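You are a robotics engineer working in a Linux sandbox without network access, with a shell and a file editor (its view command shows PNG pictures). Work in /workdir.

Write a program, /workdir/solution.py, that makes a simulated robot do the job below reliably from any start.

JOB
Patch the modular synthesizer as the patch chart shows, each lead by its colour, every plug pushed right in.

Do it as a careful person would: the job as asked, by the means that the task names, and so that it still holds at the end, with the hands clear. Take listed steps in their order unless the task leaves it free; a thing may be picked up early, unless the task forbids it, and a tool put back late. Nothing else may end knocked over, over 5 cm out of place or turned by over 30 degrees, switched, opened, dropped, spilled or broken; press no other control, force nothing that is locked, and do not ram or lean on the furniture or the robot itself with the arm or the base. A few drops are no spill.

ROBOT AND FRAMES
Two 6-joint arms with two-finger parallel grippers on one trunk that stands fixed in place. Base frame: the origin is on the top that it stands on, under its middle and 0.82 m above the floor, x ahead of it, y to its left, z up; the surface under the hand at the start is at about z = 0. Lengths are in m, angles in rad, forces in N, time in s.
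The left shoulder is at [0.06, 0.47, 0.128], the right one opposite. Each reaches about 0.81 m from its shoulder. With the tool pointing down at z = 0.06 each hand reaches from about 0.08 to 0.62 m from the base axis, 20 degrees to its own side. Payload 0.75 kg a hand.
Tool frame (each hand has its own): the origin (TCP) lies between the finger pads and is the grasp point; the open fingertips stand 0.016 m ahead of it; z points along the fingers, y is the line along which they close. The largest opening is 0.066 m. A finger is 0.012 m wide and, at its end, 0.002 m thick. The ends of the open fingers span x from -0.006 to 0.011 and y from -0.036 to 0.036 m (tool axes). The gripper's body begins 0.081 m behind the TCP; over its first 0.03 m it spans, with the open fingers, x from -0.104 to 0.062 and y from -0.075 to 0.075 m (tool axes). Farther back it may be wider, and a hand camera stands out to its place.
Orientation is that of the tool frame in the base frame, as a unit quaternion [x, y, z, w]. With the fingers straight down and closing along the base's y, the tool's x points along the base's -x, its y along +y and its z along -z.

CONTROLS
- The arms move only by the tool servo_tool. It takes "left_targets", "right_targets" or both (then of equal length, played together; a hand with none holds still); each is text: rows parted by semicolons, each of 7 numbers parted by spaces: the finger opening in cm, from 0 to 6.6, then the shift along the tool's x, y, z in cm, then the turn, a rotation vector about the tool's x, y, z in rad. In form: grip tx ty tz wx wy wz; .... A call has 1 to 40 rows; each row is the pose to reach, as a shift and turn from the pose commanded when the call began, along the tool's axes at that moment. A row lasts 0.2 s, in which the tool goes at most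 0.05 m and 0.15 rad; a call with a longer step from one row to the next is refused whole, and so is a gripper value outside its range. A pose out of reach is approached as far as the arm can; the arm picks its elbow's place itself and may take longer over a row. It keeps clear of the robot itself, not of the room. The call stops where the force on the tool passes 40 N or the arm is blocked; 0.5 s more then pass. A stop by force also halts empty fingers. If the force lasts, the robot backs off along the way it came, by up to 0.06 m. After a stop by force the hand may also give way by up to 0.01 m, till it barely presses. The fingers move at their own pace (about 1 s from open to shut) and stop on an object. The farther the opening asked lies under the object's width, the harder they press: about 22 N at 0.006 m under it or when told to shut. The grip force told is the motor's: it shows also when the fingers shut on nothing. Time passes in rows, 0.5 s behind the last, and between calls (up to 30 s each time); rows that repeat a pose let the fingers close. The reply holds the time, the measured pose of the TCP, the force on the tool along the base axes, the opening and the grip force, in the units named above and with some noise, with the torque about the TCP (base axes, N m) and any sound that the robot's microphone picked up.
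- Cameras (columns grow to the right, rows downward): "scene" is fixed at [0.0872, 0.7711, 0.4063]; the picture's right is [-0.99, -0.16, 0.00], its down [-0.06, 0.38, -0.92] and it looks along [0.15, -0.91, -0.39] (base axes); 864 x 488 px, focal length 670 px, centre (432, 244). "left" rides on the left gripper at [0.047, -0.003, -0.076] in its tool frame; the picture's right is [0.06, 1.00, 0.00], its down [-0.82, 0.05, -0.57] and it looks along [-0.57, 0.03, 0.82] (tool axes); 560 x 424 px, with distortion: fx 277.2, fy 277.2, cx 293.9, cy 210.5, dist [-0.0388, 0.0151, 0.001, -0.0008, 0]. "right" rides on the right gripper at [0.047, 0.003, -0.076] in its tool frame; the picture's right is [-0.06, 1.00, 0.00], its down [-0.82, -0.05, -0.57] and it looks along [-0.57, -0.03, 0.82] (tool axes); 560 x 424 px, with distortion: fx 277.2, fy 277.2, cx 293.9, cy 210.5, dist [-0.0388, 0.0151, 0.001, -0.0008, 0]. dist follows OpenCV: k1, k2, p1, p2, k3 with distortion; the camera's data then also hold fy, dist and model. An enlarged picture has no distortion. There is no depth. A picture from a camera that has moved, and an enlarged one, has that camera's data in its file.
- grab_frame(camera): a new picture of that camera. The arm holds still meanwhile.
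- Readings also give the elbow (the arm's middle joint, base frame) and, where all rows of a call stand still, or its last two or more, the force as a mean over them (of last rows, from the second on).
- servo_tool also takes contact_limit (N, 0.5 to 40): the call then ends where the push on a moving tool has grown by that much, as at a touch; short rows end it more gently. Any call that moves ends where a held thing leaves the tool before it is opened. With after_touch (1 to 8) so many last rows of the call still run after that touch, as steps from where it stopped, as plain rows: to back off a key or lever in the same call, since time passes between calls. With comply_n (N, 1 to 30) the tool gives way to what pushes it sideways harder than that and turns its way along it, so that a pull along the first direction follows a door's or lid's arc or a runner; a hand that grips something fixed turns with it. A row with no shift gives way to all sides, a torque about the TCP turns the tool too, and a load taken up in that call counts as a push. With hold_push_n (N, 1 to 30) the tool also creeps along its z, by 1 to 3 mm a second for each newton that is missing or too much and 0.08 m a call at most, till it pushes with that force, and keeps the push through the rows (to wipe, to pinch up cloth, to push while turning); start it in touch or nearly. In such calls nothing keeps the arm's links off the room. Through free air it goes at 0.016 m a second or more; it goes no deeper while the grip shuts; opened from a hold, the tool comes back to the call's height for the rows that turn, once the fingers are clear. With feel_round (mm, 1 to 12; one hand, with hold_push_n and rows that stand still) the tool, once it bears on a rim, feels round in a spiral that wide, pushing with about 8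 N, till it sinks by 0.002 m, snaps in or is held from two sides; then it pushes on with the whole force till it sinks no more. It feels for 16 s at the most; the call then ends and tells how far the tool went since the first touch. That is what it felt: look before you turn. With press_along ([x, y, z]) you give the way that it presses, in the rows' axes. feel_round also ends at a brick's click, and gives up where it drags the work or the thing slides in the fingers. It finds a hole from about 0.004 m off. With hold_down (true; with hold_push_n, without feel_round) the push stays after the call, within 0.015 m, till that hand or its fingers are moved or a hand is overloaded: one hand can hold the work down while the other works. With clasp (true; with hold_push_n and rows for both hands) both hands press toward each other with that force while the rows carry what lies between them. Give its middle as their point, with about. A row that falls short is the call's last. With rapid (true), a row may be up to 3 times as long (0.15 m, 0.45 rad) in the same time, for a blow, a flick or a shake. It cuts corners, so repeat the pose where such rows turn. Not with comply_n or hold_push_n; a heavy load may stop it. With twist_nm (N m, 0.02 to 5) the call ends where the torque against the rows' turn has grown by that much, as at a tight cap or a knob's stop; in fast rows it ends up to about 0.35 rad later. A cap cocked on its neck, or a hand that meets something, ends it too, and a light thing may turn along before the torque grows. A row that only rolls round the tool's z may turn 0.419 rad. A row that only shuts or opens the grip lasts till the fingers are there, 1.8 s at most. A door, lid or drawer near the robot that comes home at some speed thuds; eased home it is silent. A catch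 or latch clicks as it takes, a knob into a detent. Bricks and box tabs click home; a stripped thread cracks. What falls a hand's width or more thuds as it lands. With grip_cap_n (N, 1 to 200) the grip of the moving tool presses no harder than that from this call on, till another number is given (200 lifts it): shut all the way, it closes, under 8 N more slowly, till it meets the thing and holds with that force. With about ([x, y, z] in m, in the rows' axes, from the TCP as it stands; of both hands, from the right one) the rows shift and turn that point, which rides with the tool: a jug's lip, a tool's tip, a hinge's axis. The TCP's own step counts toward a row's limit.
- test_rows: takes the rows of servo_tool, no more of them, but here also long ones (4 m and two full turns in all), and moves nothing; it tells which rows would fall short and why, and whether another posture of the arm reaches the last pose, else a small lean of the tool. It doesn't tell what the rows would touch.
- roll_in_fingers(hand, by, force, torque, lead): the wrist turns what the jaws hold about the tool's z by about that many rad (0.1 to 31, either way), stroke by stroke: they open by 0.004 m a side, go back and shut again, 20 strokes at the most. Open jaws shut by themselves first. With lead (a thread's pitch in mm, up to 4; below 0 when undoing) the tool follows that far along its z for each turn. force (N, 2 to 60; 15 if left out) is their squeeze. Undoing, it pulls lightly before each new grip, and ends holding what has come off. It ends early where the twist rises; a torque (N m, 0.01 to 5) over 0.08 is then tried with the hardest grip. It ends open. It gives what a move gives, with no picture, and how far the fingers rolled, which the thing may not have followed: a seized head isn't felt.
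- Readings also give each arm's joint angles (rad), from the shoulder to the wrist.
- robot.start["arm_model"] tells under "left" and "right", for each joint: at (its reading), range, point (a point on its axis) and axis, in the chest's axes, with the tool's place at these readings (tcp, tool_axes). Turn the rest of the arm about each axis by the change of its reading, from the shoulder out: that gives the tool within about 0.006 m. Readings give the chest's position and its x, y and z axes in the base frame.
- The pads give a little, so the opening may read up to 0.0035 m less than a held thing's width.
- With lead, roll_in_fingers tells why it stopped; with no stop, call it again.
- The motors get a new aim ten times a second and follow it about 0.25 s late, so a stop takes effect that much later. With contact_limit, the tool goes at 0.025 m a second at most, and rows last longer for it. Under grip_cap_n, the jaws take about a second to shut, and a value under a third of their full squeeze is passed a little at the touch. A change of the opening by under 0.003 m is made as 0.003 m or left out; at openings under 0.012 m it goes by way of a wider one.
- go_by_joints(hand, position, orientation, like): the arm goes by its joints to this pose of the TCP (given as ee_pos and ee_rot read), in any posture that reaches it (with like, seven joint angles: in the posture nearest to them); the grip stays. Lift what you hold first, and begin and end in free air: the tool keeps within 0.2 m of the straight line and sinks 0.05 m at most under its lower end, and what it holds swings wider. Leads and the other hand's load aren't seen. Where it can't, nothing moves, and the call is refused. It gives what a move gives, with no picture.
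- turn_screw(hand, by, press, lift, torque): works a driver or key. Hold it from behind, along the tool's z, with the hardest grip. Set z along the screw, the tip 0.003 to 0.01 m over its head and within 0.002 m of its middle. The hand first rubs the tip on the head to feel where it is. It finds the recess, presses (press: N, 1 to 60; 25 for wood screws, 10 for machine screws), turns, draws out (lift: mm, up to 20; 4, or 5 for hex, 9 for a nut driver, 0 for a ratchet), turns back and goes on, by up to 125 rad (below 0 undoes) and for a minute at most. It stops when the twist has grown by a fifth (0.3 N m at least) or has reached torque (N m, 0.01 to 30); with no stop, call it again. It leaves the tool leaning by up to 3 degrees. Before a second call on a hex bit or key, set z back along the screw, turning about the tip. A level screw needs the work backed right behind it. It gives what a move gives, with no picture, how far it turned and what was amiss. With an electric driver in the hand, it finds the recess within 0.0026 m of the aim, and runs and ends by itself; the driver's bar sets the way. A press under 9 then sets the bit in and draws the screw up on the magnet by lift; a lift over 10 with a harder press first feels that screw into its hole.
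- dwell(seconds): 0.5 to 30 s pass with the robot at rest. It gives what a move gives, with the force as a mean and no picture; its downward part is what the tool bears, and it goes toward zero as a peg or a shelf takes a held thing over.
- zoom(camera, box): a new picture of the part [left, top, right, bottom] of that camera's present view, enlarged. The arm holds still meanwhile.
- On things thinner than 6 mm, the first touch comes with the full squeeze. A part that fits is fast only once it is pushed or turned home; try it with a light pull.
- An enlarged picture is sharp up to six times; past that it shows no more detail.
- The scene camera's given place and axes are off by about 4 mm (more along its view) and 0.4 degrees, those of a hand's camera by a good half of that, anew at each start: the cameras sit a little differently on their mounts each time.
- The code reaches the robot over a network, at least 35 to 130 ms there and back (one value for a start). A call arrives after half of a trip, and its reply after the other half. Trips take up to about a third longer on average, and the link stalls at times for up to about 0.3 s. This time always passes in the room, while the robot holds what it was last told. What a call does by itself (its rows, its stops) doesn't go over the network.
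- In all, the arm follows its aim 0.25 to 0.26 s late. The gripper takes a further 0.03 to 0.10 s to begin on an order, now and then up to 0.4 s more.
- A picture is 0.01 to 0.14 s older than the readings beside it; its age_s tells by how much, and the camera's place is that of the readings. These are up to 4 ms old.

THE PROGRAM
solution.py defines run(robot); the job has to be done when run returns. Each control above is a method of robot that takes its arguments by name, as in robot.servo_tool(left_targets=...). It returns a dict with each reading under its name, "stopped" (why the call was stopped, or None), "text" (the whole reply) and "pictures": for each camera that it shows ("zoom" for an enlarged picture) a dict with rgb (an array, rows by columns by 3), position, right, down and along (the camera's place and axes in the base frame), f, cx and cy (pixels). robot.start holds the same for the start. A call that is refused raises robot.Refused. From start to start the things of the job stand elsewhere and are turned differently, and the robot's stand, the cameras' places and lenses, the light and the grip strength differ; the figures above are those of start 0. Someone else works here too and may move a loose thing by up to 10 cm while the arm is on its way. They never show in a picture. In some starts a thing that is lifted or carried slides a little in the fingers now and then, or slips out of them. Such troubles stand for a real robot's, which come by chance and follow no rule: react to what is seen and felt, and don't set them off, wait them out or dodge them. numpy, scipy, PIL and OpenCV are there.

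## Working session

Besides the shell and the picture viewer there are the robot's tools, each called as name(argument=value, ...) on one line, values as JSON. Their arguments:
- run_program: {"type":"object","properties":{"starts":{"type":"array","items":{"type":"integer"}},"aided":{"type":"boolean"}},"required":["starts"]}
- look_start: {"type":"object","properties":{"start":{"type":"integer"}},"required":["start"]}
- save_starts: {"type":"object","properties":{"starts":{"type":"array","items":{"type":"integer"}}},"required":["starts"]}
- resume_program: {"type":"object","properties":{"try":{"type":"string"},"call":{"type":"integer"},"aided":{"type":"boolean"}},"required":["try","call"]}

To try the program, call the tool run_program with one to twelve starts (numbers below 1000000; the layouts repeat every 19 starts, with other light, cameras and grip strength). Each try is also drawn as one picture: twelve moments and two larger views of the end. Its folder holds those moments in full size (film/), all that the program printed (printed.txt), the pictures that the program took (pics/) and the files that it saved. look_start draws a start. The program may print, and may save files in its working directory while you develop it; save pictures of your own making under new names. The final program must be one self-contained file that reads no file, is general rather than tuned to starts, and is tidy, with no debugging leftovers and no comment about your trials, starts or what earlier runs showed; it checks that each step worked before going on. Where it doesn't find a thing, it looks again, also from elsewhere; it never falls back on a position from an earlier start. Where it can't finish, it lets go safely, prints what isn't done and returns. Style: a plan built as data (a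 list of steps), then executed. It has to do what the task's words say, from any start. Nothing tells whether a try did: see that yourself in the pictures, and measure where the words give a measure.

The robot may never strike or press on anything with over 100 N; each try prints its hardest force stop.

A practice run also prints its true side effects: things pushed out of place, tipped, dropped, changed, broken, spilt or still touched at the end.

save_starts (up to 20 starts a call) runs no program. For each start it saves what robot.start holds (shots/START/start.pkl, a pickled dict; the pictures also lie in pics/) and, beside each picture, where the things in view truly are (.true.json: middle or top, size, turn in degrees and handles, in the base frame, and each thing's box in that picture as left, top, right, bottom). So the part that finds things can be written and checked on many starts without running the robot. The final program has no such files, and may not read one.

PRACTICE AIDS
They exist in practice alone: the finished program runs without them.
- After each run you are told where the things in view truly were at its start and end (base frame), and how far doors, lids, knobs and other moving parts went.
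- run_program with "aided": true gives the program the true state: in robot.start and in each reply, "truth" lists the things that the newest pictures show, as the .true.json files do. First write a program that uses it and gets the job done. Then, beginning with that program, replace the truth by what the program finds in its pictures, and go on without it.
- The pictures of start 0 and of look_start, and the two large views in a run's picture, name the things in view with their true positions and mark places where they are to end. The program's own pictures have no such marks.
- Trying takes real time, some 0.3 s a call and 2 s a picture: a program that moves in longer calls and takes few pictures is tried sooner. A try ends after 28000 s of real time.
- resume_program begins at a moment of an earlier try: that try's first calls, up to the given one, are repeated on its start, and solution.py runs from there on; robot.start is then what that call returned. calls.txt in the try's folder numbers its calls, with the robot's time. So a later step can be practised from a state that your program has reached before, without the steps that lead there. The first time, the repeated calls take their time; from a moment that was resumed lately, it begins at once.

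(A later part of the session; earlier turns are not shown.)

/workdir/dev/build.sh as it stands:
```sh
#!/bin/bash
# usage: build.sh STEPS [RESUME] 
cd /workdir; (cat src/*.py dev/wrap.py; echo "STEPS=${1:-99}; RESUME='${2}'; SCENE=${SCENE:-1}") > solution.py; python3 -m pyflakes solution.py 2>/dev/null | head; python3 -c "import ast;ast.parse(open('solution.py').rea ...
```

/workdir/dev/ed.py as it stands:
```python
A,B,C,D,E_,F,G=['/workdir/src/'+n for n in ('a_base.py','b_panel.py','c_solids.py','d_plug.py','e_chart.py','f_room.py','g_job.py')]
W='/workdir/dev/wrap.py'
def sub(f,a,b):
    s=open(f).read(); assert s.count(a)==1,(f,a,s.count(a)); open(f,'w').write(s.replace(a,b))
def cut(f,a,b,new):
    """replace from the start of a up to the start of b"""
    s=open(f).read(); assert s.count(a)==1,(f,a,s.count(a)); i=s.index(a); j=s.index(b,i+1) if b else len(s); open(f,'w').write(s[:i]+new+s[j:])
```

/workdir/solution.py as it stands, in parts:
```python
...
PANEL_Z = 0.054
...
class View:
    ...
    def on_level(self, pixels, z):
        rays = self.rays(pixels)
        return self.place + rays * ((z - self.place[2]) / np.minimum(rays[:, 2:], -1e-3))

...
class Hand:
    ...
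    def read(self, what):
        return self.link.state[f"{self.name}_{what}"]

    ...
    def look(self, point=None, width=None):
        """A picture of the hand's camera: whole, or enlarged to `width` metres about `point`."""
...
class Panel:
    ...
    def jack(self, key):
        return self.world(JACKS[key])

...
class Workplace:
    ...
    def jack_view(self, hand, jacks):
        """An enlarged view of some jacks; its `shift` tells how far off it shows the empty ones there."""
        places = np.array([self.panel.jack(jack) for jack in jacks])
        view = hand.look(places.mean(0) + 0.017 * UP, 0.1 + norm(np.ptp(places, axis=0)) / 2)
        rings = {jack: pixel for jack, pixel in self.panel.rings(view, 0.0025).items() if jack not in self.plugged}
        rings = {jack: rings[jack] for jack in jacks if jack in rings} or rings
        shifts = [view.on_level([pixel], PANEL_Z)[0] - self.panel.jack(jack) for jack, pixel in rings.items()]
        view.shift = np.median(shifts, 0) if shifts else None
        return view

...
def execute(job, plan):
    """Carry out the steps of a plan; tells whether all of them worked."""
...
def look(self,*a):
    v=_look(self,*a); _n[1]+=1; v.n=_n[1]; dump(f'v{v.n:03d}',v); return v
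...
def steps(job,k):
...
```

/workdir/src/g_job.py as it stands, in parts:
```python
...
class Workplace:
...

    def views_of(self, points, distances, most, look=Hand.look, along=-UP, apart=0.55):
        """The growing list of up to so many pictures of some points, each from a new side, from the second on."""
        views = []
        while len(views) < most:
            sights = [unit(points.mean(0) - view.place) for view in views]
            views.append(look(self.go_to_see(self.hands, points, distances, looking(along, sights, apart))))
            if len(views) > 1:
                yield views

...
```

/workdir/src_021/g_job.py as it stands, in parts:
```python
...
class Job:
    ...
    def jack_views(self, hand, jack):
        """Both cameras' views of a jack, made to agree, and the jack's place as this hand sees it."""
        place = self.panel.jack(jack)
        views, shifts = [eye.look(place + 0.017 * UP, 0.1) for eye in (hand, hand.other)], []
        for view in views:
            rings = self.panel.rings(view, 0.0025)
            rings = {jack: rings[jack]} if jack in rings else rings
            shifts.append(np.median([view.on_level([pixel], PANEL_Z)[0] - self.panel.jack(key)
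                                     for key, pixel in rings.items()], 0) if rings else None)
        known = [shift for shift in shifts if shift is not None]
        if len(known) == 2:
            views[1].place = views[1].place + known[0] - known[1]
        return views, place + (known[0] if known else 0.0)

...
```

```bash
        for views, shift in self.close_views([jack], 5):
            height = measure_seat(views, lead.colour, place + shift)
            if height is not None:
                return place + shift + height * UP, -UP
        plug = measure_plug(views, lead.colour, (place + 0.004 * UP, -UP))
        if plug is not None and norm((plug[0] - place)[:2]) < 0.004:
            return plug
        stem = along_plug((place, -UP))[None]
        if np.median([view.sample(likeness(view, lead.colour), stem).mean() for view in views]) > 0.45:
            raise Trouble(f"the {lead.name} plug in jack {jack} can't be made out")
        return None


# ---------------------------------------------------------------- the job

STIFFNESS = np.array([200.0, 215.0, 230.0, 70.0, 60.0, 10.0])
FAULTS = (Trouble, ArithmeticError, ValueError, cv2.error)
TRIES, ROUNDS = 9, 3


def covers(lead, jack):
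    """Whether a lead, its cord laid to the back, would lie over a jack."""
    offsets = JACKS[jack] - np.linspace(*(JACKS[key] for key in lead.jacks), 20)
    return np.any((np.abs(offsets[:, 1]) < 0.02) & (offsets[:, 0] > -0.01))


class Job(Workplace):
    """The steps of the plan, and what they are made of."""

    # ---- taking a plug

    def pick_up(self, lead, jack):
        """Take a loose plug of a lead; returns the hand that holds it."""
        if not lead.loose:
            self.locate(lead)
        plugs, lead.loose, seated = lead.loose, [], self.seated(lead)
        hold, toward = hold_at(UPRIGHT, ON_BARREL), top_of((seated + plugs)[0])
        costs = {hand.name: self.room.plan_setting(hand, hold, self.panel.jack(jack), toward)[1] for hand in self.hands}
        grasps = [self.room.plan_grasp(hand, plug, costs) for hand in self.hands for plug in plugs]
        grasp = min(filter(None, grasps), key=lambda grasp: grasp.cost, default=None)
        if grasp is None:
            self.pull_free(lead, plugs[0])
        hand, lead.place, above = grasp.hand, middle_of(grasp.plug), backed(grasp.pose, 0.05)
        far_end = (seated + [plug for plug in plugs if plug is not grasp.plug] + plugs)[0]
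        sight = unit(lead.place - hand.camera_at(*above)[0])
        views = [self.go_to_see([hand], along_plug(grasp.plug), (0.17, 0.3), looking(-UP, [sight], 0.6)).look(lead.place, 0.1)]
        hand.grip = AJAR
        self.go(hand, hand.chain.true_joints(*above))
        plug = measure_plug([hand.look(lead.place, 0.1)] + views, lead.colour, grasp.plug)
        if plug is None:
            raise Trouble(f"the {lead.name} plug is not where it was seen")
        grasp = self.room.plan_grasp(hand, plug, costs)
        if grasp is None:
            self.pull_free(lead, plug)
        hand.grip = grasp.opening
        self.go(hand, hand.chain.true_joints(*backed(grasp.pose, 0.04)))
        self.close_on(hand, grasp.hold, grasp.pose)
        self.room.far_end, self.room.tethered, lead.cord = far_end, bool(seated), None
        self.refurnish()
        hand.move(*raised(hand.pose(), 0.04))
        self.check_held(hand)
        return hand

    def close_on(self, hand, hold, pose):
        """Go in along the fingers and grip a plug."""
        hand.move(*backed(pose, 0.009))
        hand.settle(*backed(pose, 0.009), 0.0015, PAD, 2)
        hand.move(*pose, pace=0.004)
        hand.settle(*pose, 0.0007, PAD, 3)
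        hand.rest()
        hand.set_grip(0.0)
        self.check_held(hand)
        hand.hold = hold

    def check_held(self, hand):
        if not hand.grips_plug():
            raise Trouble(f"the {hand.name} hand has no plug in its fingers")

    def let_go(self, hand, opening, way):
        """Open the fingers and back out along them, as far as the arm can."""
        hand.set_grip(opening)
        hand.hold, pose = None, hand.pose()
        ways = way * np.linspace(0.25, 1, 4)
        postures = hand.chain.true_joints(*backed(pose, ways[:, None]))
        clear = (hand.chain.room(postures) > 0.0) & ((ways < 0.056) | (self.room.gap(hand, postures, opening) > 0.01))
        if clear[0]:
            hand.move(*backed(pose, ways[np.cumprod(clear).sum() - 1]))
        hand.rest()

    def hand_over(self, giver, lead, jack):
        """Pass the plug to the other hand: upright if it is held by its pin, and else by its pin."""
        taker, meeting = giver.other, self.room.plan_meeting(giver, self.panel.jack(jack))
        if meeting is None:
            raise Trouble("the hands find no way to meet")
        q, pose, hold = meeting
        self.go(giver, q)
        self.check_held(giver)
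        taker.grip = AJAR
        self.go(taker, taker.chain.true_joints(*backed(pose, 0.06)))
        taker.move(*backed(pose, 0.03))
        taker.rest()
        guess = to_world(giver.pose(), giver.hold)
        plug = measure_plug([eye.look(middle_of(guess), 0.08) for eye in (taker, giver)], lead.colour, guess)
        if plug is None:
            raise Trouble(f"the {lead.name} plug can't be made out in the {giver.name} hand")
        giver.hold, pose = to_tool(giver.pose(), plug), aim(plug, hold, pose[1], 0.05)
        if gripper(AJAR).gap(pose, gripper(giver.opening()), giver.pose()) < -0.001:
            raise Trouble("the plug has shifted in the fingers")
        self.close_on(taker, hold, pose)
        self.let_go(giver, AJAR, 0.1)
        self.check_held(taker)
        return taker

    # ---- setting a plug

    def bring_over(self, hand, jack):
        """Bring an upright plug high over its jack; returns the pose at which it will be home."""
        for _ in range(3):
            panel, place = self.panel, self.panel.jack(jack)
            pose, _ = self.room.plan_setting(hand, hand.hold, place, top_of(self.room.far_end))
            if pose is None:
                raise Trouble(f"the {hand.name} hand can't reach jack {jack}")
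            self.go(hand, hand.chain.true_joints(*raised(pose, 0.07)))
            self.check_held(hand)
            if len(set(panel.rings(hand.look())) - self.plugged) < 2:
                self.survey()
            if self.panel is panel:
                return pose
        raise Trouble("the synthesizer is not where it was")

    def watch(self, hand, pose, place, sights):
        """Place the other hand's camera so that it sees a plug go into its jack, from the side and from a new one."""
        postures = np.vstack([hand.chain.true_joints(*raised(pose, (0.02, 0.0, 0.07))), hand.chain.true_joints(*backed(pose, 0.05))])
        points = place + np.array([0.0, 0.004, 0.008, 0.011, 0.014, 0.017, 0.02, 0.024, 0.03, 0.04])[:, None] * UP
        heading, novelty = unit(pose[1][:2, 0]), looking(np.zeros(3), sights, 0.45)

        def wish(sights):
            return 2.5 * (unit(sights[:, :2]) @ heading) ** 2 + 8 * (sights[:, 2] + 0.62) ** 2 + novelty(sights)

        self.go_to_see([hand.other], points, (0.25, 0.42), wish, (postures, 0.012))
        sights.append(unit(place - hand.other.camera_at(*hand.other.pose())[0]))

    def sight_pin(self, hand, lead, jack, pose, sights):
        """Measure the plug that hovers over a jack; returns the jack's place as the holder sees it."""
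        views = [self.jack_view(eye, [jack]) for eye in (hand, hand.other)[:1 + bool(sights)]]
        held = views[0].tcp, views[0].tool_axes
        for _ in range(3):
            self.watch(hand, pose, self.panel.jack(jack), sights)
            views.append(self.jack_view(hand.other, [jack]))
            shift, rough = agree(views), measure_plug(views, lead.colour, to_world(held, hand.hold))
            plug, sure = measure_pin(views, lead.colour, rough or to_world(held, hand.hold))
            if sure:
                break
        if not sure and rough is None:
            raise Trouble(f"the {lead.name} plug can't be made out in the {hand.name} hand")
        hand.hold = to_tool(held, plug)
        return self.panel.jack(jack) + shift

    def set_plug(self, hand, lead, jack):
        """Bring an upright plug to its jack, slip it in and push it home."""
        (p, rot), sights = self.bring_over(hand, jack), []
        for nudge in (0.0, 0.0, 0.0007, -0.0007):
            hand.move(p + 0.02 * UP, rot, pace=0.015)
            hand.settle(p + 0.02 * UP, rot, 0.003, hand.hold[0], 2)
            hand.rest()
            self.check_held(hand)
            place = self.sight_pin(hand, lead, jack, (p, rot), sights)
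            if not is_upright(hand.hold):
                break
            p, rot = aim((place + nudge * unit(rot[:, 0] * [1, 1, 0]), -UP), hand.hold, rot)
            if self.enter(hand, p, rot):
                return self.push_home(hand, lead, jack, place, rot)
        hand.move(p + 0.07 * UP, rot)
        raise Trouble(f"the pin doesn't find jack {jack}" if is_upright(hand.hold) else "the plug has shifted in the fingers")

    def height(self, hand, p, rot):
        """How far the plug in a hand is above where the pose (p, rot) has it."""
        return (to_world(hand.pose(), hand.hold)[0] - to_world((p, rot), hand.hold)[0])[2]

    def enter(self, hand, p, rot):
        """Slip the pin into the jack with a light push; tells whether it is in.

        The joints stick and slip, so the pin is aimed over and over until it stops on the arc
        along which the shoulder will take it to the hole.
        """
        tip = hand.hold[0] + PIN * hand.hold[1]
        for within in np.linspace(0.0003, 0.0008, 14):
            now, axes = hand.pose()
            off, arc = now + axes @ tip - p - rot @ tip - PIN * UP, hand.chain.jacobian(hand.joints(), tip)[:, 1]
            if norm(off - arc * off[2] / arc[2]) < within and -0.0005 < off[2] < 0.0065:
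                break
            hand.move(p + PIN * UP + arc * np.clip(off[2], 0.002, 0.0045) / arc[2], rot, pace=0.003)
        hand.sink(off[2] + 0.004, tip)
        if self.height(hand, p, rot) > 0.0105:
            self.push(hand, p, rot, (2, 4))
        if self.height(hand, p, rot) > 0.0112:
            return False
        hand.way = np.sign(hand.chain.true_joints(p, rot) - hand.chain.true_joints(p + PIN * UP, rot)) * [0, 1, 1, 1, 1, 1]
        return True

    def push(self, hand, p, rot, forces):
        """Push straight down.  The soft joints would push askew, so each is wound up by its share."""
        pad, side = hand.hold[0] - hand.hold[1] * slant_and_behind(hand.hold)[1], np.zeros(3)
        for force in forces:
            q = hand.chain.true_joints(p + beyond(self.height(hand, p, rot), 0.003) * UP, rot)
            wind = hand.chain.jacobian(q, hand.hold[0]).T @ (side - force * UP) / STIFFNESS
            hand.servo([hand.chain.read_pose(q + hand.lead[:, 0] + hand.lead[:, 1] * hand.way + wind)] * 3)
            now, axes = hand.pose()
            side[:2] -= 600 * (now + axes @ pad - p - rot @ pad)[:2]
            if force >= 8 and self.height(hand, p, rot) < 0.0:
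                break

    def standing_out(self, hand, lead, jack):
        """How far both cameras see a plug stand out of its jack; None if they can't tell."""
        views = [self.jack_view(eye, [jack]) for eye in (hand, hand.other)]
        return measure_seat(views, lead.colour, self.panel.jack(jack) + agree(views))

    def push_home(self, hand, lead, jack, place, rot):
        """Push a plug that is in its jack until it is seen to be home, and let it go."""
        self.plugged.add(jack)
        if lead.cord is None:
            lead.cord = arch((place, -UP), self.room.far_end)
        for forces in ((2, 5, 8, 10, 12, 14, 15), (5, 9, 12, 15, 17), (6, 10, 14, 17, 20)):
            self.push(hand, *aim((place, -UP), hand.hold, rot, 0.02), forces)
            hand.rest()
            height = self.standing_out(hand, lead, jack)
            if height is None or height < HOME_WITHIN:
                break
            hand.hold = to_tool(hand.pose(), (place + height * UP, -UP))
            if not is_upright(hand.hold):
                break
        self.let_go(hand, 0.019, 0.04)
        self.refurnish()
        height = self.standing_out(hand, lead, jack)
        if height is None or height > HOME_WITHIN:
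            raise Trouble(f"the {lead.name} plug is not seen to be home in jack {jack}")
        self.home.add(jack)

    def press_again(self, lead, jack):
        """Look at a jack in which a plug was left, and push that home if it stands out."""
        plug, hold = self.examine(lead, jack), hold_at(UPRIGHT, ON_BARREL)
        if plug is None:
            self.plugged.discard(jack)
            lead.place = self.panel.jack(jack)
            raise Trouble(f"jack {jack} has no plug in it")
        if plug[0][2] < PANEL_Z + HOME_WITHIN:
            return self.home.add(jack)
        cord = lead.cord if jack == lead.jacks[0] or len(self.seated(lead)) == 1 else lead.cord[::-1]
        self.room.far_end, self.room.tethered = (cord[-1] - (BARREL + RELIEF) * UP, -UP), False
        self.refurnish(but=jack)
        options = [(*self.room.plan_setting(hand, hold, plug[0], cord[8]), hand) for hand in self.hands]
        pose, _, hand = min(options, key=lambda option: option[1])
        if pose is None:
            raise Trouble(f"no hand can reach jack {jack}")
        hand.grip = 0.019
        self.go(hand, hand.chain.true_joints(*backed(pose, 0.05)))
        self.watch(hand, pose, self.panel.jack(jack), [])
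        views = [self.jack_view(eye, [jack]) for eye in (hand, hand.other)]
        place = self.panel.jack(jack) + agree(views)
        plug = measure_plug(views, lead.colour, plug) or plug
        self.close_on(hand, hold, aim((plug[0], -UP), hold, pose[1]))
        hand.hold = to_tool(hand.pose(), (place + (plug[0][2] - PANEL_Z) * UP, -UP))
        self.push_home(hand, lead, jack, place, pose[1])

    # ---- moving cords

    def pull_cord(self, cord, pulls):
        """Take a cord with the hand that can best do one of the pulls, and leave it at the end of that."""
        options = [(*self.room.plan_pull(hand, cord, pulls), hand) for hand in self.hands if pulls]
        _, rot, path, hand = min(options, key=lambda option: option[0], default=(None,) * 4)
        if path is None:
            raise Trouble("no hand can take the cord")
        hand.grip = AJAR
        self.go(hand, hand.chain.true_joints(*backed((path[0], rot), 0.04)))
        hand.move(path[0], rot, pace=0.015)
        hand.settle(path[0], rot, 0.002, PAD, 2)
        hand.set_grip(0.0)
        hand.follow(hand.chain.true_joints(path[1:], rot), pace=0.015)
        self.let_go(hand, AJAR, 0.05)
        return path[-1] + rot @ PAD

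    def pull_free(self, lead, plug):
        """Drag a plug that no hand can take to a free spot, by its cord."""
        views = list(self.views_of(along_plug(plug, np.linspace(0, 0.1, 11)), (0.24, 0.36), 3))[-1]
        cord, _ = trace_cord(views, lead.colour, measure_plug(views, lead.colour, plug) or plug, length=0.11)
        tops = [top_of(seated) for seated in self.seated(lead)] or [cord[-1] * [1, 1, 0]]
        targets = tops[0] * [1, 1, 0] + self.room.rng.uniform([-0.2, -0.2, 0.04], [0.2, 0.2, 0.06], (3000, 3))
        costs = (60 * beyond(0.07, self.room.free_space(targets)) + 3 * norm(targets - cord[0]) + 30 * beyond(0.2, norm(targets[:, :2]))
                 + 30 * beyond(0.04, norm(targets - cord[0])))
        pulls = []
        for k in range(4, len(cord) - 1, 2):
            reach = 0.82 * (CORD - k * STEP)
            totals = costs + unless(norm(targets - tops[0]) < reach) + 0.1 * k
            pulls.append((k, swing(cord[k], targets[np.argmin(totals)], tops, [reach]), totals.min()))
        lead.place = self.pull_cord(cord, pulls) * [1, 1, 0.4]
        raise Trouble(f"the {lead.name} plug had to be pulled free")

    def dress(self, lead, places):
        """Bend the loop of a finished lead over, so that it lies low and away from some places."""
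        tops, s = lead.cord[[0, -1]], np.linspace(0, 1, 12)[:, None, None]
        targets = tops.mean(0) * [1, 1, 0] + self.room.rng.uniform([-0.14, -0.14, 0.06], [0.14, 0.14, 0.12], (6000, 3))
        loops = np.vstack([(1 - s) ** 2 * top + 2 * s * (1 - s) * (top + 0.03 * UP) + s ** 2 * targets for top in tops])
        harm = nuisance(loops, places)
        costs = (60 * harm.max(0) + 200 * harm.mean(0) + 15 * targets[:, 2] - 5 * self.panel.local(targets)[:, 0]
                 + unless(self.room.free_space(targets) > 0.026))
        for other in self.leads:
            if other.place is not None and len(self.seated(other)) < 2:
                costs += 15 * beyond(0.12, norm((targets - other.place)[:, :2]))
        pulls = []
        for k in range(len(lead.cord) // 3, 2 * len(lead.cord) // 3 + 1, 2):
            reaches = 0.8 * np.array([k * STEP, CORD - k * STEP])
            slack = reaches - norm(targets[:, None] - tops)
            totals = costs + unless(slack.min(1) > 0) + 15 * slack.sum(1)
            if totals.min() < np.inf:
                pulls.append((k, swing(lead.cord[k], targets[np.argmin(totals)], tops, reaches), totals.min()))
        target = self.pull_cord(lead.cord, pulls)
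        lead.cord = loops[:, np.argmin(norm(targets - target))]
        self.refurnish()
        self.survey()

    def tidy(self):
        """Bend the finished cords out of the way of the jacks that are still empty."""
        places = np.array([self.panel.jack(jack) for lead in self.leads for jack in lead.jacks if jack not in self.plugged])
        leads = [lead for lead in self.leads if self.home.issuperset(lead.jacks)] if len(places) else []
        for _ in range(3):
            lead = max(leads, key=lambda lead: nuisance(lead.cord, places).max(), default=None)
            if lead is None or nuisance(lead.cord, places).max() < 0.022:
                return
            leads.remove(lead)
            self.dress(lead, places)

    # ---- the steps

    def lay_down(self, hand, lead):
        """Put the plug in a hand down on a free spot near by, and let it go."""
        q = self.room.plan_laying(hand)
        path = None if q is None else self.room.route(hand, q)
        if path is not None:
            hand.follow(path)
        self.lose(hand, lead)
        self.let_go(hand, AJAR, 0.04)

    def lose(self, hand, lead):
        """Note that the plug of a lead has left a hand."""
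        lead.place = hand.pose()[0] * [1, 1, 0] + 0.03 * UP
        lead.cord = arch(self.room.far_end, to_world(hand.pose(), hand.hold))

    def recover(self, lead, jack, give_up):
        """After trouble, part the hands.  One keeps a loose plug, or lays it down if `give_up`."""
        holders = [hand for hand in self.hands if hand.hold and jack not in self.plugged]
        keeper = next((hand for hand in holders if hand.grips_plug()), None)
        if holders and keeper is None:
            self.lose(holders[0], lead)
        for hand in self.hands:
            if hand is not keeper and hand.grip < WIDE:
                self.let_go(hand, max(hand.grip, 0.019), 0.04)
        if keeper and give_up:
            self.lay_down(keeper, lead)
        self.refurnish()
        if give_up or keeper is None:
            self.survey()

    def plug_in(self, lead, jack):
        """Get a plug of a lead home in a jack."""
        failures = 0
        for attempt in range(TRIES):
            try:
                if attempt:
                    self.recover(lead, jack, failures > 3)
                if jack in self.plugged:
                    return self.press_again(lead, jack)
                hand = next((hand for hand in self.hands if hand.hold), None)
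                if hand is None:
                    hand, failures = self.pick_up(lead, jack), 0
                for _ in range(3):
                    if is_upright(hand.hold):
                        return self.set_plug(hand, lead, jack)
                    hand = self.hand_over(hand, lead, jack)
                raise Trouble("the plug doesn't come upright")
            except FAULTS as fault:
                say(f"{lead.name} lead, jack {jack}: {fault}; trying again")
                failures += 1
        self.recover(lead, jack, True)
        raise Trouble(f"the {lead.name} lead is not home in jack {jack}")

    def inspect(self):
        """Look at all plugs once more, a few at a time, and closely at those that leave a doubt."""
        leads = {jack: lead for lead in self.leads for jack in lead.jacks if jack in self.home}
        for column in range(0, 6, 2):
            doubtful = [jack for jack in leads if jack[0] in (column, column + 1)]
            for views, shift in self.close_views(doubtful, 4) if doubtful else ():
                heights = {jack: measure_seat(views, leads[jack].colour, self.panel.jack(jack) + shift) for jack in doubtful}
                doubtful = [jack for jack, height in heights.items() if height is None or height > HOME_WITHIN]
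                if not doubtful:
                    break
            for jack in doubtful:
                try:
                    plug = self.examine(leads[jack], jack)
                    if plug is None or plug[0][2] > PANEL_Z + HOME_WITHIN:
                        self.home.discard(jack)
                except Trouble as trouble:
                    say(trouble)

    def withdraw(self):
        """Let go of everything, and take both hands clear."""
        for hand in self.hands:
            if hand.grip < AJAR:
                self.let_go(hand, AJAR, 0.04)
        for hand in sorted(self.hands, key=lambda hand: -hand.pose()[0][2]):
            self.go(hand, hand.parked)

    # ---- the plan

    def undone(self):
        return [(lead, jack) for lead in self.leads for jack in lead.jacks if jack not in self.home]

    def patch_steps(self):
        """The steps for what is still undone.  Leads that would lie over other leads' jacks come last."""
        steps, left = [], [lead for lead in self.leads if not self.home.issuperset(lead.jacks)]
        while left:
            lead = min(left, key=lambda lead: (
                sum(covers(lead, jack) for other in left if other is not lead for jack in other.jacks), min(lead.jacks)))
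            left.remove(lead)
            place = self.panel.centre if lead.place is None else lead.place
            for jack in sorted(set(lead.jacks) - self.home, key=lambda jack: norm(self.panel.jack(jack) - place)):
                steps += [("plug_in", lead, jack), ("survey",)]
            steps.append(("tidy",))
        return steps + [("inspect",)]


def execute(job, plan):
    """Carry out the steps of a plan; tells whether all of them worked."""
    worked = True
    for action, *arguments in plan:
        try:
            getattr(job, action)(*arguments)
        except FAULTS as fault:
            say(f"{action} did not work out: {fault}")
            worked = False
    return worked


def run(robot):
    job = Job(robot)
    preparation = [("calibrate",), ("read_chart",), ("find_leads",)]
    ready = all(any(execute(job, [step]) for _ in range(ROUNDS)) for step in preparation)
    for _ in range(ROUNDS):
        if ready and job.undone():
            execute(job, job.patch_steps())
    execute(job, [("withdraw",)])
    if not job.leads:
        say("Not done: no lead is patched.")
    for lead, jack in job.undone():
        say(f"Not done: the {lead.name} lead is not home in the jack in column {jack[0] + 1}, row {jack[1] + 1}.")
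EOF
cat > dev/e31.py <<'EOF'
exec(open('/workdir/dev/ed.py').read())
cut(W,'_measure=measure_plug','_search=search_plugs','''def _mark(views,colour,fit,guess):
    for v in views: v.fit=fit; v.colour=colour; v.guess=guess; dump(f'v{v.n:03d}',v)
_measure=measure_plug
def measure_plug(views,colour,guess):
    p=_measure(views,colour,guess)
    q=None if p is None else fit_plug(views,colour,p,(.001,.001,.02),.001)[1][0]
    log('  measure',[v.n for v in views],None if p is None else (mm(p[0]),np.round(p[1],2),'d',mm(p[0]-guess[0]),np.round(q,2)))
    _mark(views,colour,p or guess,guess); return p
_mpin=measure_pin
def measure_pin(views,colour,guess):
    p,s=_mpin(views,colour,guess); q=fit_plug(views,colour,p,(.001,.001,.02),.001,True)[1]
    log('  pin',[v.n for v in views],s,'dtip',mm(p[0]+PIN*p[1]-guess[0]-PIN*guess[1]),np.round(q[0],1),np.round(q[2],1),'shift',[None if v.shift is None else mm(v.shift[:2]) for v in views][:2])
    _mark(views,colour,p,guess); return p,s
_mseat=measure_seat
def measure_seat(views,colour,place):
    h=_mseat(views,colour,place); log('  seat',name_of(colour),[v.n for v in views],h and mm(h)); _mark(views,colour,(place+(h or 0)*UP,-UP),(place,-UP)); return h
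_trace=trace_cord
def trace_cord(views,colour,*a,**k):
    c,s=_trace(views,colour,*a,**k); log('  trace',name_of(colour),[v.n for v in views],len(a),round(s,2),'zmax',mm(c[:,2].max()),'mid',mm(c[len(c)//2]).round())
    for v in views: v.cords=dict(getattr(v,'cords',{}),**{name_of(colour):c}); dump(f'v{v.n:03d}',v)
    return c,s
''')
sub(W,"if k not in('hand','chroma')","if k not in('hand','chroma','light','tint','ground','free')")
cut(W,"for _m in('calibrate'","_sink=Hand.sink",'''for _m in('calibrate','read_chart','find_leads','survey','locate','press_again','lay_down','recover','plug_in','inspect','examine','pull_free','tidy'): traced(_m)
for _m in('pick_up','hand_over','set_plug','dress'): traced(_m,shot=True)
traced('close_on',lambda s,a,r:(a[0].name,desc(a[1]),'w',a[0].read('width'),'at',mm(a[0].pose()[0]),'z',np.round(a[0].pose()[1][:,2],2),'err',mm(a[0].pose()[0]-a[2][0])))
traced('sight_pin',lambda s,a,r:(a[0].name,desc(a[0].hold)))
traced('pull_cord',lambda s,a,r:mm(r))
_sg=Hand.set_grip
def sg(self,o):
    _sg(self,o)
    if o==0 and sys._getframe(1).f_code.co_name=='pull_cord': log('  cord width',self.name,self.read('width'),mm(self.pose()[0]),np.round(self.pose()[1][:,2],2))
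Hand.set_grip=sg
_route=Room.route
def route(self,hand,goal):
    p=_route(self,hand,goal)
    if p is None: log('  no route',hand.name)
    else:
        pose=hand.chain.true_pose(p); b=brush(pose,hand.opening(),self.cords_for(hand),0.03); st=0 if hand.hold is None else self.stretch(to_world(pose,hand.hold)).max()
        if b.max()>0.9 or st>.2: log('  route',hand.name,sys._getframe(2).f_code.co_name,len(p),'brush',[(i,round(x,1)) for i,x in enumerate(b) if x>.9][:8],'stretch',round(st,3))
    return p
Room.route=route
''')
sub(W,"g.opening,g.setter.name)","g.opening)")
cut(W,"traced('jack_views'",None,'''traced('place_panel',lambda s,a,r:(r,mm(s.panel.stand)))
_say0=say
def say(*w):
    e=sys.exc_info()[1]
    if e is not None and not isinstance(e,Trouble): log(traceback.format_exc())
    _say0(*w)
def save(job,k):
    link=job.link; robot=link.robot; link.robot=None; st=link.state; link.state={k:v for k,v in st.items() if k!='pictures'}
    pickle.dump(({k:v for k,v in job.__dict__.items() if k not in('hands','link','room','leads','panel')}|{'panel':job.panel.stand,'readings':link.state},
        [{k:v for k,v in h.__dict__.items() if k not in('link','other','chain','lens')}|{'errors':h.chain.errors} for h in job.hands],
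        [l.__dict__ for l in job.leads],None,_n,None),open(f'state{k:02d}.pkl','wb'))
    link.robot=robot; link.state=st; log('STATE',k,'call',_n[0])
def load(robot,f):
    d,hs,ls,pl,n,_=pickle.load(open(f,'rb'))
    class R: pass
    r=R(); r.start=d['start0']; job=Job(r); job.link.robot=robot; job.link.state=robot.start; job.__dict__.update(d); job.panel=Panel(*job.panel)
    for h,x in zip(job.hands,hs): h.chain.errors=x.pop('errors'); h.__dict__.update(x)
    job.leads=[Lead(l['colour'],*l['jacks']) for l in ls]
    for a,l in zip(job.leads,ls): a.__dict__.update(l)
    if pl is not None: job.plugged=set(pl)
    _n[:]=n; job.refurnish(); return job
def steps(job,k):
    for _ in range(ROUNDS):
        if not job.undone(): break
        for step in job.patch_steps():
            if step[0]=='plug_in':
                if k: save(job,k)
                if k>=STEPS: return
                k+=1
            execute(job,[step])
    execute(job,[('withdraw',)]); save(job,k+1); _print('undone',[(l.name,j) for l,j in job.undone()])
def run(robot):
    try:
        if RESUME:
            job=_job[0]=load(robot,RESUME); k=int(RESUME[-6:-4])
            if 'experiment' in globals(): return experiment(job)
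        else:
            job=_job[0]=Job(robot); job.start0=robot.start; job.scene0=robot.start['pictures']['scene']; k=0
            assert all(any(execute(job,[(s,)]) for _ in range(ROUNDS)) for s in ("calibrate","read_chart","find_leads"))
            log('panel',job.panel.stand,'white',[h.white for h in job.hands],'chart',job.chart[[0,2,4,6]].tolist()); log([(l.name,np.round(abs(l.colour),2),l.place,len(l.loose)) for l in job.leads]); save(job,0)
        steps(job,k)
    except Exception:
        log(traceback.format_exc()); print(traceback.format_exc()[-600:])
''')
L='/workdir/dev/lib.py'
cut(L,"    job.plugged={j:",None,'''    if pl is not None: job.plugged=set(pl)
    if 'readings' in d: job.link.state=d['readings']
    job.refurnish(); return job
def draw_cords(v,im):
    for name,c in getattr(v,'cords',{}).items():
        col=cv2.cvtColor(np.uint8([[[HUES[name]/2,255,150]]]),cv2.COLOR_HSV2BGR)[0,0].tolist()
        for u in v.project(c[::2]): cv2.circle(im,tuple((u*16).astype(int)),26,(255,255,255),-1,cv2.LINE_AA,4); cv2.circle(im,tuple((u*16).astype(int)),16,col,-1,cv2.LINE_AA,4)
    return im
''')
sub('/workdir/dev/sv.py',"        im=cv2.resize(im,(w,im.shape[0]*w//im.shape[1]),interpolation=cv2.INTER_AREA); cv2.putText(im,f'{n}","        im=draw_cords(v,im.copy()); im=cv2.resize(im,(w,im.shape[0]*w//im.shape[1]),interpolation=cv2.INTER_AREA); cv2.putText(im,f'{n}")
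EOF
python3 dev/e31.py; sed -i 's/STEPS=${1:-12}/STEPS=${1:-99}/' dev/build.sh; dev/build.sh; cat src/*.py > tmp/f.py; python3 -m pyflakes tmp/f.py
cat > dev/t2.py <<'EOF'
exec(open('/workdir/dev/lib.py').read())
import time
job=offline('021_start2',11); vs=[V('022',n) for n in range(218,225)]
for v in vs: v.hand=job.hands[v.handname=='right']
print([[getattr(x,'name',x) for x in s] for s in offline('021_start2',0).patch_steps() if s[0]=='plug_in'])
t=time.time(); print(job.panel.stand,[len(job.panel.rings(v)) for v in vs]); print(job.place_panel(vs[:3]),job.panel.stand,time.time()-t)
for v in vs:
    g=guess_panel(v,Panel(*(job.panel.stand+[.05,-.07,.1]))); r=refine_panel(v,g); print(g.stand,r and r.stand)
for l in job.leads:
    t=time.time(); ok=job.trace(l,vs[:3]); print(l.name,ok,l.loose,round(time.time()-t,1),l.cord[:,2].max())
job.refurnish()
places=np.array([job.panel.jack((3,0))])
print([(l.name,nuisance(l.cord,places).max()) for l in job.leads])
def pc(cord,pulls):
    for h in job.hands:
        t=time.time(); c,rot,path=job.room.plan_pull(h,cord,pulls); print(h.name,c,None if rot is None else (rot[:,2],job.panel.local(path[[0,4,8,-1]])),time.time()-t)
    raise Trouble
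job.pull_cord=pc
for l in job.leads:
    if l.name in('red','orange','purple'):
        print(l.name)
        try: job.dress(l,places)
        except Trouble: pass
l=[l for l in job.leads if l.name=='blue'][0]
for h in job.hands:
    t=time.time(); print(h.name,job.room.plan_setting(h,hold_at(UPRIGHT,ON_BARREL),places[0],l.cord[0])[1],time.time()-t)
EOF
python3 dev/t2.py
```

```text
[['plug_in', 'red', (0, 0)], ['plug_in', 'red', (1, 0)], ['plug_in', 'yellow', (2, 0)], ['plug_in', 'yellow', (0, 1)], ['plug_in', 'blue', (1, 2)], ['plug_in', 'blue', (3, 0)], ['plug_in', 'purple', (3, 1)], ['plug_in', 'purple', (4, 1)], ['plug_in', 'orange', (5, 0)], ['plug_in', 'orange', (3, 2)], ['plug_in', 'green', (5, 1)], ['plug_in', 'green', (2, 1)]]
[0.2882 0.011  0.0047] [15, 12, 13, 11, 13, 7, 10]
True [0.2882 0.011  0.0047] 0.43129587173461914
[ 0.2882  0.011  -0.    ] [0.2881 0.0112 0.0041]
[ 0.2882  0.011  -0.    ] [0.2882 0.0111 0.0041]
[ 0.2882  0.011  -0.    ] [0.2881 0.0108 0.0046]
[ 0.2882  0.011  -0.    ] [0.2879 0.011  0.0038]
[ 0.2882  0.011  -0.    ] [0.2882 0.0109 0.0044]
[ 0.2882  0.011  -0.    ] [0.2883 0.0108 0.0054]
[ 0.2882  0.011  -0.    ] [0.2876 0.0111 0.0071]
red True [] 0.7 0.15137890709486823
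yellow True [] 0.5 0.12601997038735274
blue True [] 1.2 0.16401102235470671
green True [] 0.5 0.11368487327655417
purple True [] 0.4 0.12007358685045656
orange True [] 0.4 0.1795067516648274
[('red', np.float64(0.02637890709486823)), ('yellow', np.float64(0.0010199703873527421)), ('blue', np.float64(0.039011022354706715)), ('green', np.float64(0.0)), ('purple', np.float64(0.026882228772784372)), ('orange', np.float64(0.08407488552934313))]
red
left 1.4541832115725388 (array([-0.2321, -0.6335, -0.7381]), array([[0.1127, 0.1326, 0.0857],
       [0.1086, 0.105 , 0.1055],
       [0.119 , 0.0773, 0.0886],
       [0.121 , 0.0486, 0.0164]])) 0.1660168170928955
right 6.706205878160542 (array([ 0.0221,  0.881 , -0.4726]), array([[0.1026, 0.127 , 0.0768],
       [0.1003, 0.0989, 0.099 ],
       [0.1104, 0.0705, 0.086 ],
       [0.1142, 0.0398, 0.0199]])) 0.40802574157714844
purple
left 2.6380163165655253 (array([-0.045 , -0.2782, -0.9595]), array([[ 0.0872, -0.041 ,  0.0697],
       [ 0.0214, -0.0261,  0.1418],
       [-0.0555, -0.0051,  0.1381],
       [-0.1202,  0.002 ,  0.0178]])) 0.13489413261413574
right 2.3165965571510405 (array([-0.1988,  0.1699, -0.9652]), array([[ 0.0862, -0.0488,  0.0732],
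       [ 0.0495, -0.0141,  0.1202],
       [ 0.0195,  0.0266,  0.1145],
       [-0.0161,  0.0663,  0.0364]])) 0.11810183525085449
orange
left 3.0081549489712 (array([-0.1257, -0.6213, -0.7734]), array([[ 0.0292, -0.0406,  0.1307],
       [-0.0103, -0.0746,  0.1417],
       [-0.043 , -0.1067,  0.1275],
       [-0.0794, -0.1416,  0.0361]])) 0.04418182373046875
right 2.0891578663572865 (array([-0.0582,  0.2437, -0.9681]), array([[ 0.0338, -0.0577,  0.1317],
       [-0.0147, -0.0804,  0.1435],
       [-0.0583, -0.103 ,  0.1285],
       [-0.1031, -0.1253,  0.0255]])) 0.08210229873657227
left 3.1028333221283466 0.11226129531860352
right 6.572617305289893 0.11321282386779785
python3.13: No module named pyflakes
```

```bash
cd /workdir; cat > dev/e32.py <<'EOF'
exec(open('/workdir/dev/ed.py').read())
sub(G,'''        rings = {jack: pixel for jack, pixel in self.panel.rings(view, 0.0025).items() if jack not in self.plugged}
        rings = {jack: rings[jack] for jack in jacks if jack in rings} or rings
        shifts = [view.on_level([pixel], PANEL_Z)[0] - self.panel.jack(jack) for jack, pixel in rings.items()]
''','''        rings = self.panel.rings(view, 0.0025)
        empty = set(rings) - self.plugged
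        shifts = [view.on_level([rings[jack]], PANEL_Z)[0] - self.panel.jack(jack) for jack in empty & set(jacks) or empty or rings]
''')
sub(G,'"""An enlarged view of some jacks; its `shift` tells how far off it shows the empty ones there."""','"""An enlarged view of some jacks; its `shift` tells how far off it shows them, or those near by."""')
sub(G,"if len(set(panel.rings(hand.look())) - self.plugged) < 2:","if len(panel.rings(hand.look())) < 3:")
EOF
python3 dev/e32.py; sed -i 's/python3 -m pyflakes solution.py 2>\/dev\/null | head; //' dev/build.sh
dev/build.sh 99 /workdir/runs/021_start2/state11.pkl; cat >> solution.py <<'EOF'
def experiment(job):
    execute(job,[('survey',),('tidy',)]); steps(job,11)
EOF
```

```text
(no output)
```

resume_program(try="021_start2", call=1204)

```text
start 2: the program ran to its end; ended at 1618 s after 10 calls; force stops 0; side effects: none; picture: runs/023_start2/film.png
truly, at the start (base frame, m): red patch lead middle [0.21, 0.31, 0.01]; red plug middle [0.189, 0.216, 0.013], turned 96.0 degrees; red plug middle [0.233, 0.216, 0.013], turned 54.0 degrees; yellow patch lead middle [0.215, -0.287, 0.01]; yellow plug middle [0.192, -0.193, 0.013], turned 108.0 degrees; yellow plug middle [0.236, -0.193, 0.013], turned 129.0 degrees; blue patch lead middle [0.302, 0.311, 0.01]; blue plug middle [0.281, 0.217, 0.013], turned 150.0 degrees; blue plug middle [0.325, 0.217, 0.013], turned 47.0 degrees; green patch lead middle [0.307, -0.286, 0.01]; green plug middle [0.284, -0.192, 0.013], turned 95.0 degrees; green plug middle [0.328, -0.192, 0.013], turned 97.0 degrees; purple patch lead middle [0.394, 0.312, 0.01]; purple plug middle [0.373, 0.218, 0.013], turned 98.0 degrees; purple plug middle [0.417, 0.218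, 0.013], turned 138.0 degrees; orange patch lead middle [0.399, -0.285, 0.01]
truly, at the end (base frame, m): red patch lead middle [0.35, 0.119, 0.121]; red plug middle [0.303, 0.084, 0.064], turned 148.0 degrees; red plug middle [0.303, 0.132, 0.064], turned 166.0 degrees; yellow patch lead middle [0.317, 0.121, 0.113]; yellow plug middle [0.303, 0.037, 0.064], turned 115.0 degrees; yellow plug middle [0.268, 0.132, 0.064], turned 49.0 degrees; blue patch lead middle [0.319, 0.112, 0.116]; blue plug middle [0.235, 0.084, 0.064], turned 169.0 degrees; blue plug middle [0.347, 0.183, 0.027], turned -101.0 degrees; green patch lead middle [0.222, -0.034, 0.099]; green plug middle [0.269, 0.036, 0.064], turned -152.0 degrees; green plug middle [0.27, -0.108, 0.064], turned 103.0 degrees; purple patch lead middle [0.318, -0.03, 0.112]; purple plug middle [0.27, -0.06, 0.064], turned 174.0 degrees; purple plug middle [0.27, -0.012, 0.064], turned 141.0 degrees; orange patch lead middle [0.294, -0.049, 0.132]
                                        ~~~~~~~~~~^^^^^^^^^^^^^
  File "solution.py", line 1703, in trace
    lead.cord, score = trace_cord(views, lead.colour, *(plugs + lead.loose)[:2])
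                       ~~~~~~~~~~^^^^^^^^^^^^^^^^^^^^^^^^^^^^^^^^^^^^^^^^^^^^^^^
  File "solution.py", line 2244, in trace_cord
    c,s=_trace(views,colour,*a,**k); log('  trace',name_of(colour),[v.n for v in views],len(a),round(s,2),'zmax',mm(c[:,2].max()),'mid',mm(c[len(c)//2]).round())
                                                                    ^^^
AttributeError: 'View' object has no attribute 'n'
```

```bash
cd /workdir; sed -i 's/look=Hand.look, along/look=lambda hand: hand.look(), along/' src/g_job.py; wc -l src/*.py | tail -1
dev/build.sh 99 /workdir/runs/021_start2/state11.pkl; cat >> solution.py <<'EOF'
def experiment(job):
    execute(job,[('survey',),('tidy',)]); steps(job,11)
EOF
```

```text
  2192 total
```

resume_program(try="021_start2", call=1204)

```text
start 2: the program ran to its end; ended at 2139 s after 263 calls; force stops 0; side effects: none; picture: runs/024_start2/film.png
truly, at the start (base frame, m): red patch lead middle [0.21, 0.31, 0.01]; red plug middle [0.189, 0.216, 0.013], turned 96.0 degrees; red plug middle [0.233, 0.216, 0.013], turned 54.0 degrees; yellow patch lead middle [0.215, -0.287, 0.01]; yellow plug middle [0.192, -0.193, 0.013], turned 108.0 degrees; yellow plug middle [0.236, -0.193, 0.013], turned 129.0 degrees; blue patch lead middle [0.302, 0.311, 0.01]; blue plug middle [0.281, 0.217, 0.013], turned 150.0 degrees; blue plug middle [0.325, 0.217, 0.013], turned 47.0 degrees; green patch lead middle [0.307, -0.286, 0.01]; green plug middle [0.284, -0.192, 0.013], turned 95.0 degrees; green plug middle [0.328, -0.192, 0.013], turned 97.0 degrees; purple patch lead middle [0.394, 0.312, 0.01]; purple plug middle [0.373, 0.218, 0.013], turned 98.0 degrees; purple plug middle [0.417, 0.218, 0.013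], turned 138.0 degrees; orange patch lead middle [0.399, -0.285, 0.01]
truly, at the end (base frame, m): red patch lead middle [0.351, 0.115, 0.118]; red plug middle [0.303, 0.084, 0.064], turned 148.0 degrees; red plug middle [0.303, 0.132, 0.064], turned 165.0 degrees; yellow patch lead middle [0.324, 0.115, 0.115]; yellow plug middle [0.303, 0.036, 0.064], turned 113.0 degrees; yellow plug middle [0.268, 0.132, 0.064], turned 49.0 degrees; blue patch lead middle [0.298, 0.065, 0.134]; blue plug middle [0.235, 0.084, 0.064], turned 170.0 degrees; blue plug middle [0.303, -0.012, 0.064], turned -61.0 degrees; green patch lead middle [0.223, -0.033, 0.092]; green plug middle [0.269, 0.036, 0.064], turned -152.0 degrees; green plug middle [0.27, -0.108, 0.064], turned 103.0 degrees; purple patch lead middle [0.299, -0.074, 0.116]; purple plug middle [0.27, -0.06, 0.064], turned 173.0 degrees; purple plug middle [0.27, -0.012, 0.064], turned 141.0 degrees; orange patch lead middle [0.236, -0.083, 0.106]
blue lead, jack (3, 0): the left hand finds no clear way; trying again
blue lead, jack (3, 0): the left hand finds no clear way; trying again
blue lead, jack (3, 0): the left hand finds no clear way; trying again
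blue lead, jack (3, 0): the left hand finds no clear way; trying again
undone []
```

```bash
cd /workdir; cut -c1-190 runs/024_start2/log.txt | head -150
```

```text
[1204 1598s] survey
[1214 1618s]  place_panel (True,[288.2,11., 4.7])
[1214 1618s]  trace red [218,219,220] 2 0.44 zmax 144.3 mid [404. 139. 134.]
[1214 1618s]  trace yellow [218,219,220] 2 0.6 zmax 126.6 mid [363. 148. 125.]
[1214 1618s]  search blue [218,219,220] []
[1214 1618s]  trace blue [218,219,220] 1 0.52 zmax 165.3 mid [346. 100. 156.]
[1214 1618s]  trace green [218,219,220] 2 0.25 zmax 115.1 mid [169. -37. 91.]
[1214 1618s]  trace purple [218,219,220] 2 0.27 zmax 120.9 mid [373. -17. 118.]
[1214 1618s]  trace orange [218,219,220] 2 0.56 zmax 174.1 mid [320. -47. 172.]
[1214 1618s] tidy
[1214 1618s] dress orange
[1218 1629s]  cord width right 0.0014 [321.1 -51.8 177.6] [-0.18 0.26 -0.95]
[1223 1639s]  pull_cord [ 185.4 -110.6  58.6]
[1223 1639s] survey
[1232 1657s]  place_panel (True,[288.2,11., 4.7])
[1232 1657s]  trace red [221,222,223] 2 0.39 zmax 149.5 mid [404. 132. 143.]
[1232 1657s]  trace yellow [221,222,223] 2 0.58 zmax 127.4 mid [363. 145. 124.]
[1232 1657s]  search blue [221,222,223] []
[1232 1657s]  trace blue [221,222,223] 1 0.51 zmax 162.9 mid [346. 100. 159.]
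[1232 1657s]  trace green [221,222,223] 2 0.29 zmax 109.0 mid [172. -33. 79.]
[1232 1657s]  trace purple [221,222,223] 2 0.56 zmax 120.9 mid [372. -14. 116.]
[1232 1657s]  trace orange [221,222,223] 2 0.53 zmax 126.6 mid [ 193. -105. 114.]
[1233 1657s] dress purple
[1239 1676s]  cord width right 0.0013 [354.2 -7.6 119.9] [ 0.01 -0.  -1. ]
[1243 1684s]  pull_cord [ 287. -150.9  79.9]
[1243 1684s] survey
[1253 1709s]  place_panel (True,[288.2,11., 4.7])
[1253 1709s]  trace red [224,225,226] 2 0.4 zmax 146.7 mid [404. 136. 138.]
[1253 1709s]  trace yellow [224,225,226] 2 0.48 zmax 123.7 mid [363. 147. 122.]
[1253 1709s]  search blue [224,225,226] []
[1253 1709s]  trace blue [224,225,226] 1 0.52 zmax 164.3 mid [310. 108. 146.]
[1253 1709s]  trace green [224,225,226] 2 0.16 zmax 106.3 mid [167. -31. 68.]
[1253 1709s]  trace purple [224,225,226] 2 0.1 zmax 121.2 mid [268. -62. 52.]
[1253 1709s]  trace orange [224,225,226] 2 0.42 zmax 120.2 mid [ 191. -105. 108.]
[1254 1709s] STATE 11 call 1254
[1254 1709s] plug_in blue (3,0)
[1254 1709s] pick_up blue (3,0)
[1254 1709s] locate blue
[1261 1730s]  search blue [227,228] []
[1265 1740s]  search blue [227,228,229] []
[1268 1748s]  search blue [227,228,229,230] [[234.0,80.0,52.0],[0.0,-0.1,-1.0],0.7)]
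[1277 1770s]  search blue [231,232] [[233.0,83.0,49.0],[-0.1,0.0,-1.0],0.74)]
[1285 1789s]  search blue [233,234] [[237.0,80.0,56.0],[0.1,-0.0,-1.0],0.76)]
[1293 1805s]  search blue [235,236] [[346.0,188.0,18.0],[-0.1,0.6,-0.8],0.86)]
[1293 1805s]  grasp left ((2.8),'[11.5 0.  9.3][-75.  0.]',(0.024)) {'left': (0.7),'right': (0.7)}
[1293 1805s]  grasp right None {'left': (0.7),'right': (0.7)}
[1300 1818s]  measure [238,237] ([345.8,187.1,19.4],[-0.07,0.59,-0.8 ],'d',[ 0.4,-0.4,1.8],[0.98,0.88])
[1300 1818s]  grasp left ((2.5),'[11.5 0.  9.3][-75.  0.]',(0.024)) {'left': (0.7),'right': (0.7)}
[1310 1829s]  close_on ('left','[11.5 0.  9.3][-75.  0.]','w',0.0084,'at',[343.4,199.6,21.8],'z',[ 0.07,-0.62,-0.78],'err',[-0.6,-2.2,2.3])
[1312 1830s] hand_over left blue (3,0)
[1312 1830s]  no route left
[1314 1839s]  no route left
[1314 1839s] SAY blue lead,jack (3,0): the left hand finds no clear way; trying again
[1314 1839s] recover blue (3,0)
[1314 1839s] hand_over left blue (3,0)
[1314 1839s]  no route left
[1314 1839s] SAY blue lead,jack (3,0): the left hand finds no clear way; trying again
[1314 1839s] recover blue (3,0)
[1314 1839s] hand_over left blue (3,0)
[1314 1839s]  no route left
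[1314 1839s] SAY blue lead,jack (3,0): the left hand finds no clear way; trying again
[1314 1839s] recover blue (3,0)
[1314 1839s] hand_over left blue (3,0)
[1314 1839s]  no route left
[1314 1839s] SAY blue lead,jack (3,0): the left hand finds no clear way; trying again
[1314 1839s] recover blue (3,0)
[1314 1839s] lay_down left blue
[1318 1852s] survey
[1330 1887s]  place_panel (True,[288.2,11., 4.7])
[1330 1887s]  trace red [239,240,241] 2 0.35 zmax 131.7 mid [406. 142. 120.]
[1330 1887s]  trace yellow [239,240,241] 2 0.58 zmax 117.6 mid [360. 153. 116.]
[1330 1887s]  search blue [239,240,241] []
[1330 1887s]  trace blue [239,240,241] 1 0.41 zmax 119.0 mid [355. 120. 102.]
[1330 1887s]  trace green [239,240,241] 2 0.2 zmax 106.2 mid [170. -33. 74.]
[1330 1887s]  trace purple [239,240,241] 2 0.36 zmax 149.0 mid [ 336. -118. 114.]
[1330 1887s]  trace orange [239,240,241] 2 0.41 zmax 118.0 mid [ 193. -109. 110.]
[1330 1887s] pick_up blue (3,0)
[1330 1887s] locate blue
[1337 1905s]  search blue [242,243] [[342.0,261.0,13.0],[0.1,1.0,-0.2],0.92)]
[1337 1905s]  grasp left ((2.2),'[-9.7 0. 11.5][-90.  0.]',(0.024)) {'left': (0.8),'right': (1.1)}
[1337 1905s]  grasp right None {'left': (0.8),'right': (1.1)}
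[1346 1929s]  measure [245,244] ([342.3,261.,11.8],[ 0.05,0.98,-0.2 ],'d',[ 0.2,0.2,-0.9],[1.,0.95])
[1346 1929s]  grasp left ((2.2),'[-9.7 0. 11.5][-90.  0.]',(0.024)) {'left': (0.8),'right': (1.1)}
[1355 1938s]  close_on ('left','[-9.7 0. 11.5][-90.  0.]','w',0.0087,'at',[342.2,253.6,25.1],'z',[-0.01,-0.2,-0.98],'err',[ 0.3,-0.1,0. ])
[1357 1940s] hand_over left blue (3,0)
[1366 1958s]  measure [246,247] ([338.7,100.5,213.3],[ 0.68,-0.23,0.7 ],'d',[-0.3,0.5,0.6],[0.94,0.68])
[1370 1963s]  close_on ('right','[10.6 0. 15.8][-120.  0.]','w',0.0087,'at',[345.9,89.,226.5],'z',[ 0.08,0.84,-0.53],'err',[-0.4,-0.6,-0.4])
[1374 1966s] hand_over right blue (3,0)
[1383 1982s]  measure [248,249] ([289.6,101.6,249.7],[ 0.77,-0.4,-0.5 ],'d',[-0.5,1.,0.3],[0.98,0.87])
[1391 1991s]  close_on ('left','[ 8.8 0. 23.3][25. 0.]','w',0.0087,'at',[272.,110.8,264.9],'z',[ 0.45,-0.33,-0.83],'err',[ 0.4,-0.3,0.8])
[1395 1995s] set_plug left blue (3,0)
[1408 2018s]  measure [251,252] ([299.6,-14.1,72.1],[-0.01,-0.01,-1. ],'d',[-1.8,-0.7,-0.6],[0.73,0.93])
[1408 2018s]  pin [251,252] True dtip [ 0.1 0.2 -0.3] [0.8 0.7] [0.9 0.9] shift [[-0.2,0.1],[-0.2,0.1]]
[1408 2018s]  sight_pin ('left','[ 7.4 -0. 24.9][26. 0.]')
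[1413 2027s]  sink [302.5 -13.  55.9] [302.2 -13.  53.7]
[1415 2029s]  push ((5.7),[-3.6,6.5,2.1]
[1415 2029s]  enter (True,(5.7),[-3.6,6.5,2.1],'x',[ 0.84,0.31,-0.44])
[1418 2033s]  push ((-0.6),[2.1,-0.1,13.9]
[1421 2034s]  seat blue [253,254] -0.4
[1426 2038s]  seat blue [255,256] -0.4
[1427 2038s] survey
[1439 2076s]  place_panel (True,[288.2,11., 4.7])
[1439 2076s]  trace red [257,258,259] 2 0.47 zmax 139.9 mid [409. 127. 130.]
[1439 2076s]  trace yellow [257,258,259] 2 0.53 zmax 129.6 mid [375. 137. 130.]
[1439 2076s]  trace blue [257,258,259] 2 0.68 zmax 166.9 mid [333. 84. 167.]
[1439 2076s]  trace green [257,258,259] 2 0.28 zmax 110.9 mid [170. -36. 75.]
[1439 2076s]  trace purple [257,258,259] 2 0.51 zmax 152.0 mid [ 336. -118. 114.]
[1439 2076s]  trace orange [257,258,259] 2 0.52 zmax 118.9 mid [ 193. -108. 112.]
[1439 2076s] tidy
[1439 2076s] inspect
[1445 2090s]  seat red [260,261] -0.4
[1445 2090s]  seat red [260,261] 0.6
[1445 2090s]  seat yellow [260,261] -0.3
[1445 2090s]  seat blue [260,261] -0.0
[1455 2116s]  seat yellow [262,263] 0.3
[1455 2116s]  seat blue [262,263] 0.1
[1455 2116s]  seat green [262,263] 0.0
[1455 2116s]  seat purple [262,263] 0.1
[1455 2116s]  seat orange [262,263] 0.2
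[1462 2129s]  seat green [264,265] -0.2
[1462 2129s]  seat purple [264,265] -0.4
[1462 2129s]  seat orange [264,265] -0.2
[1467 2139s] STATE 13 call 1467
```

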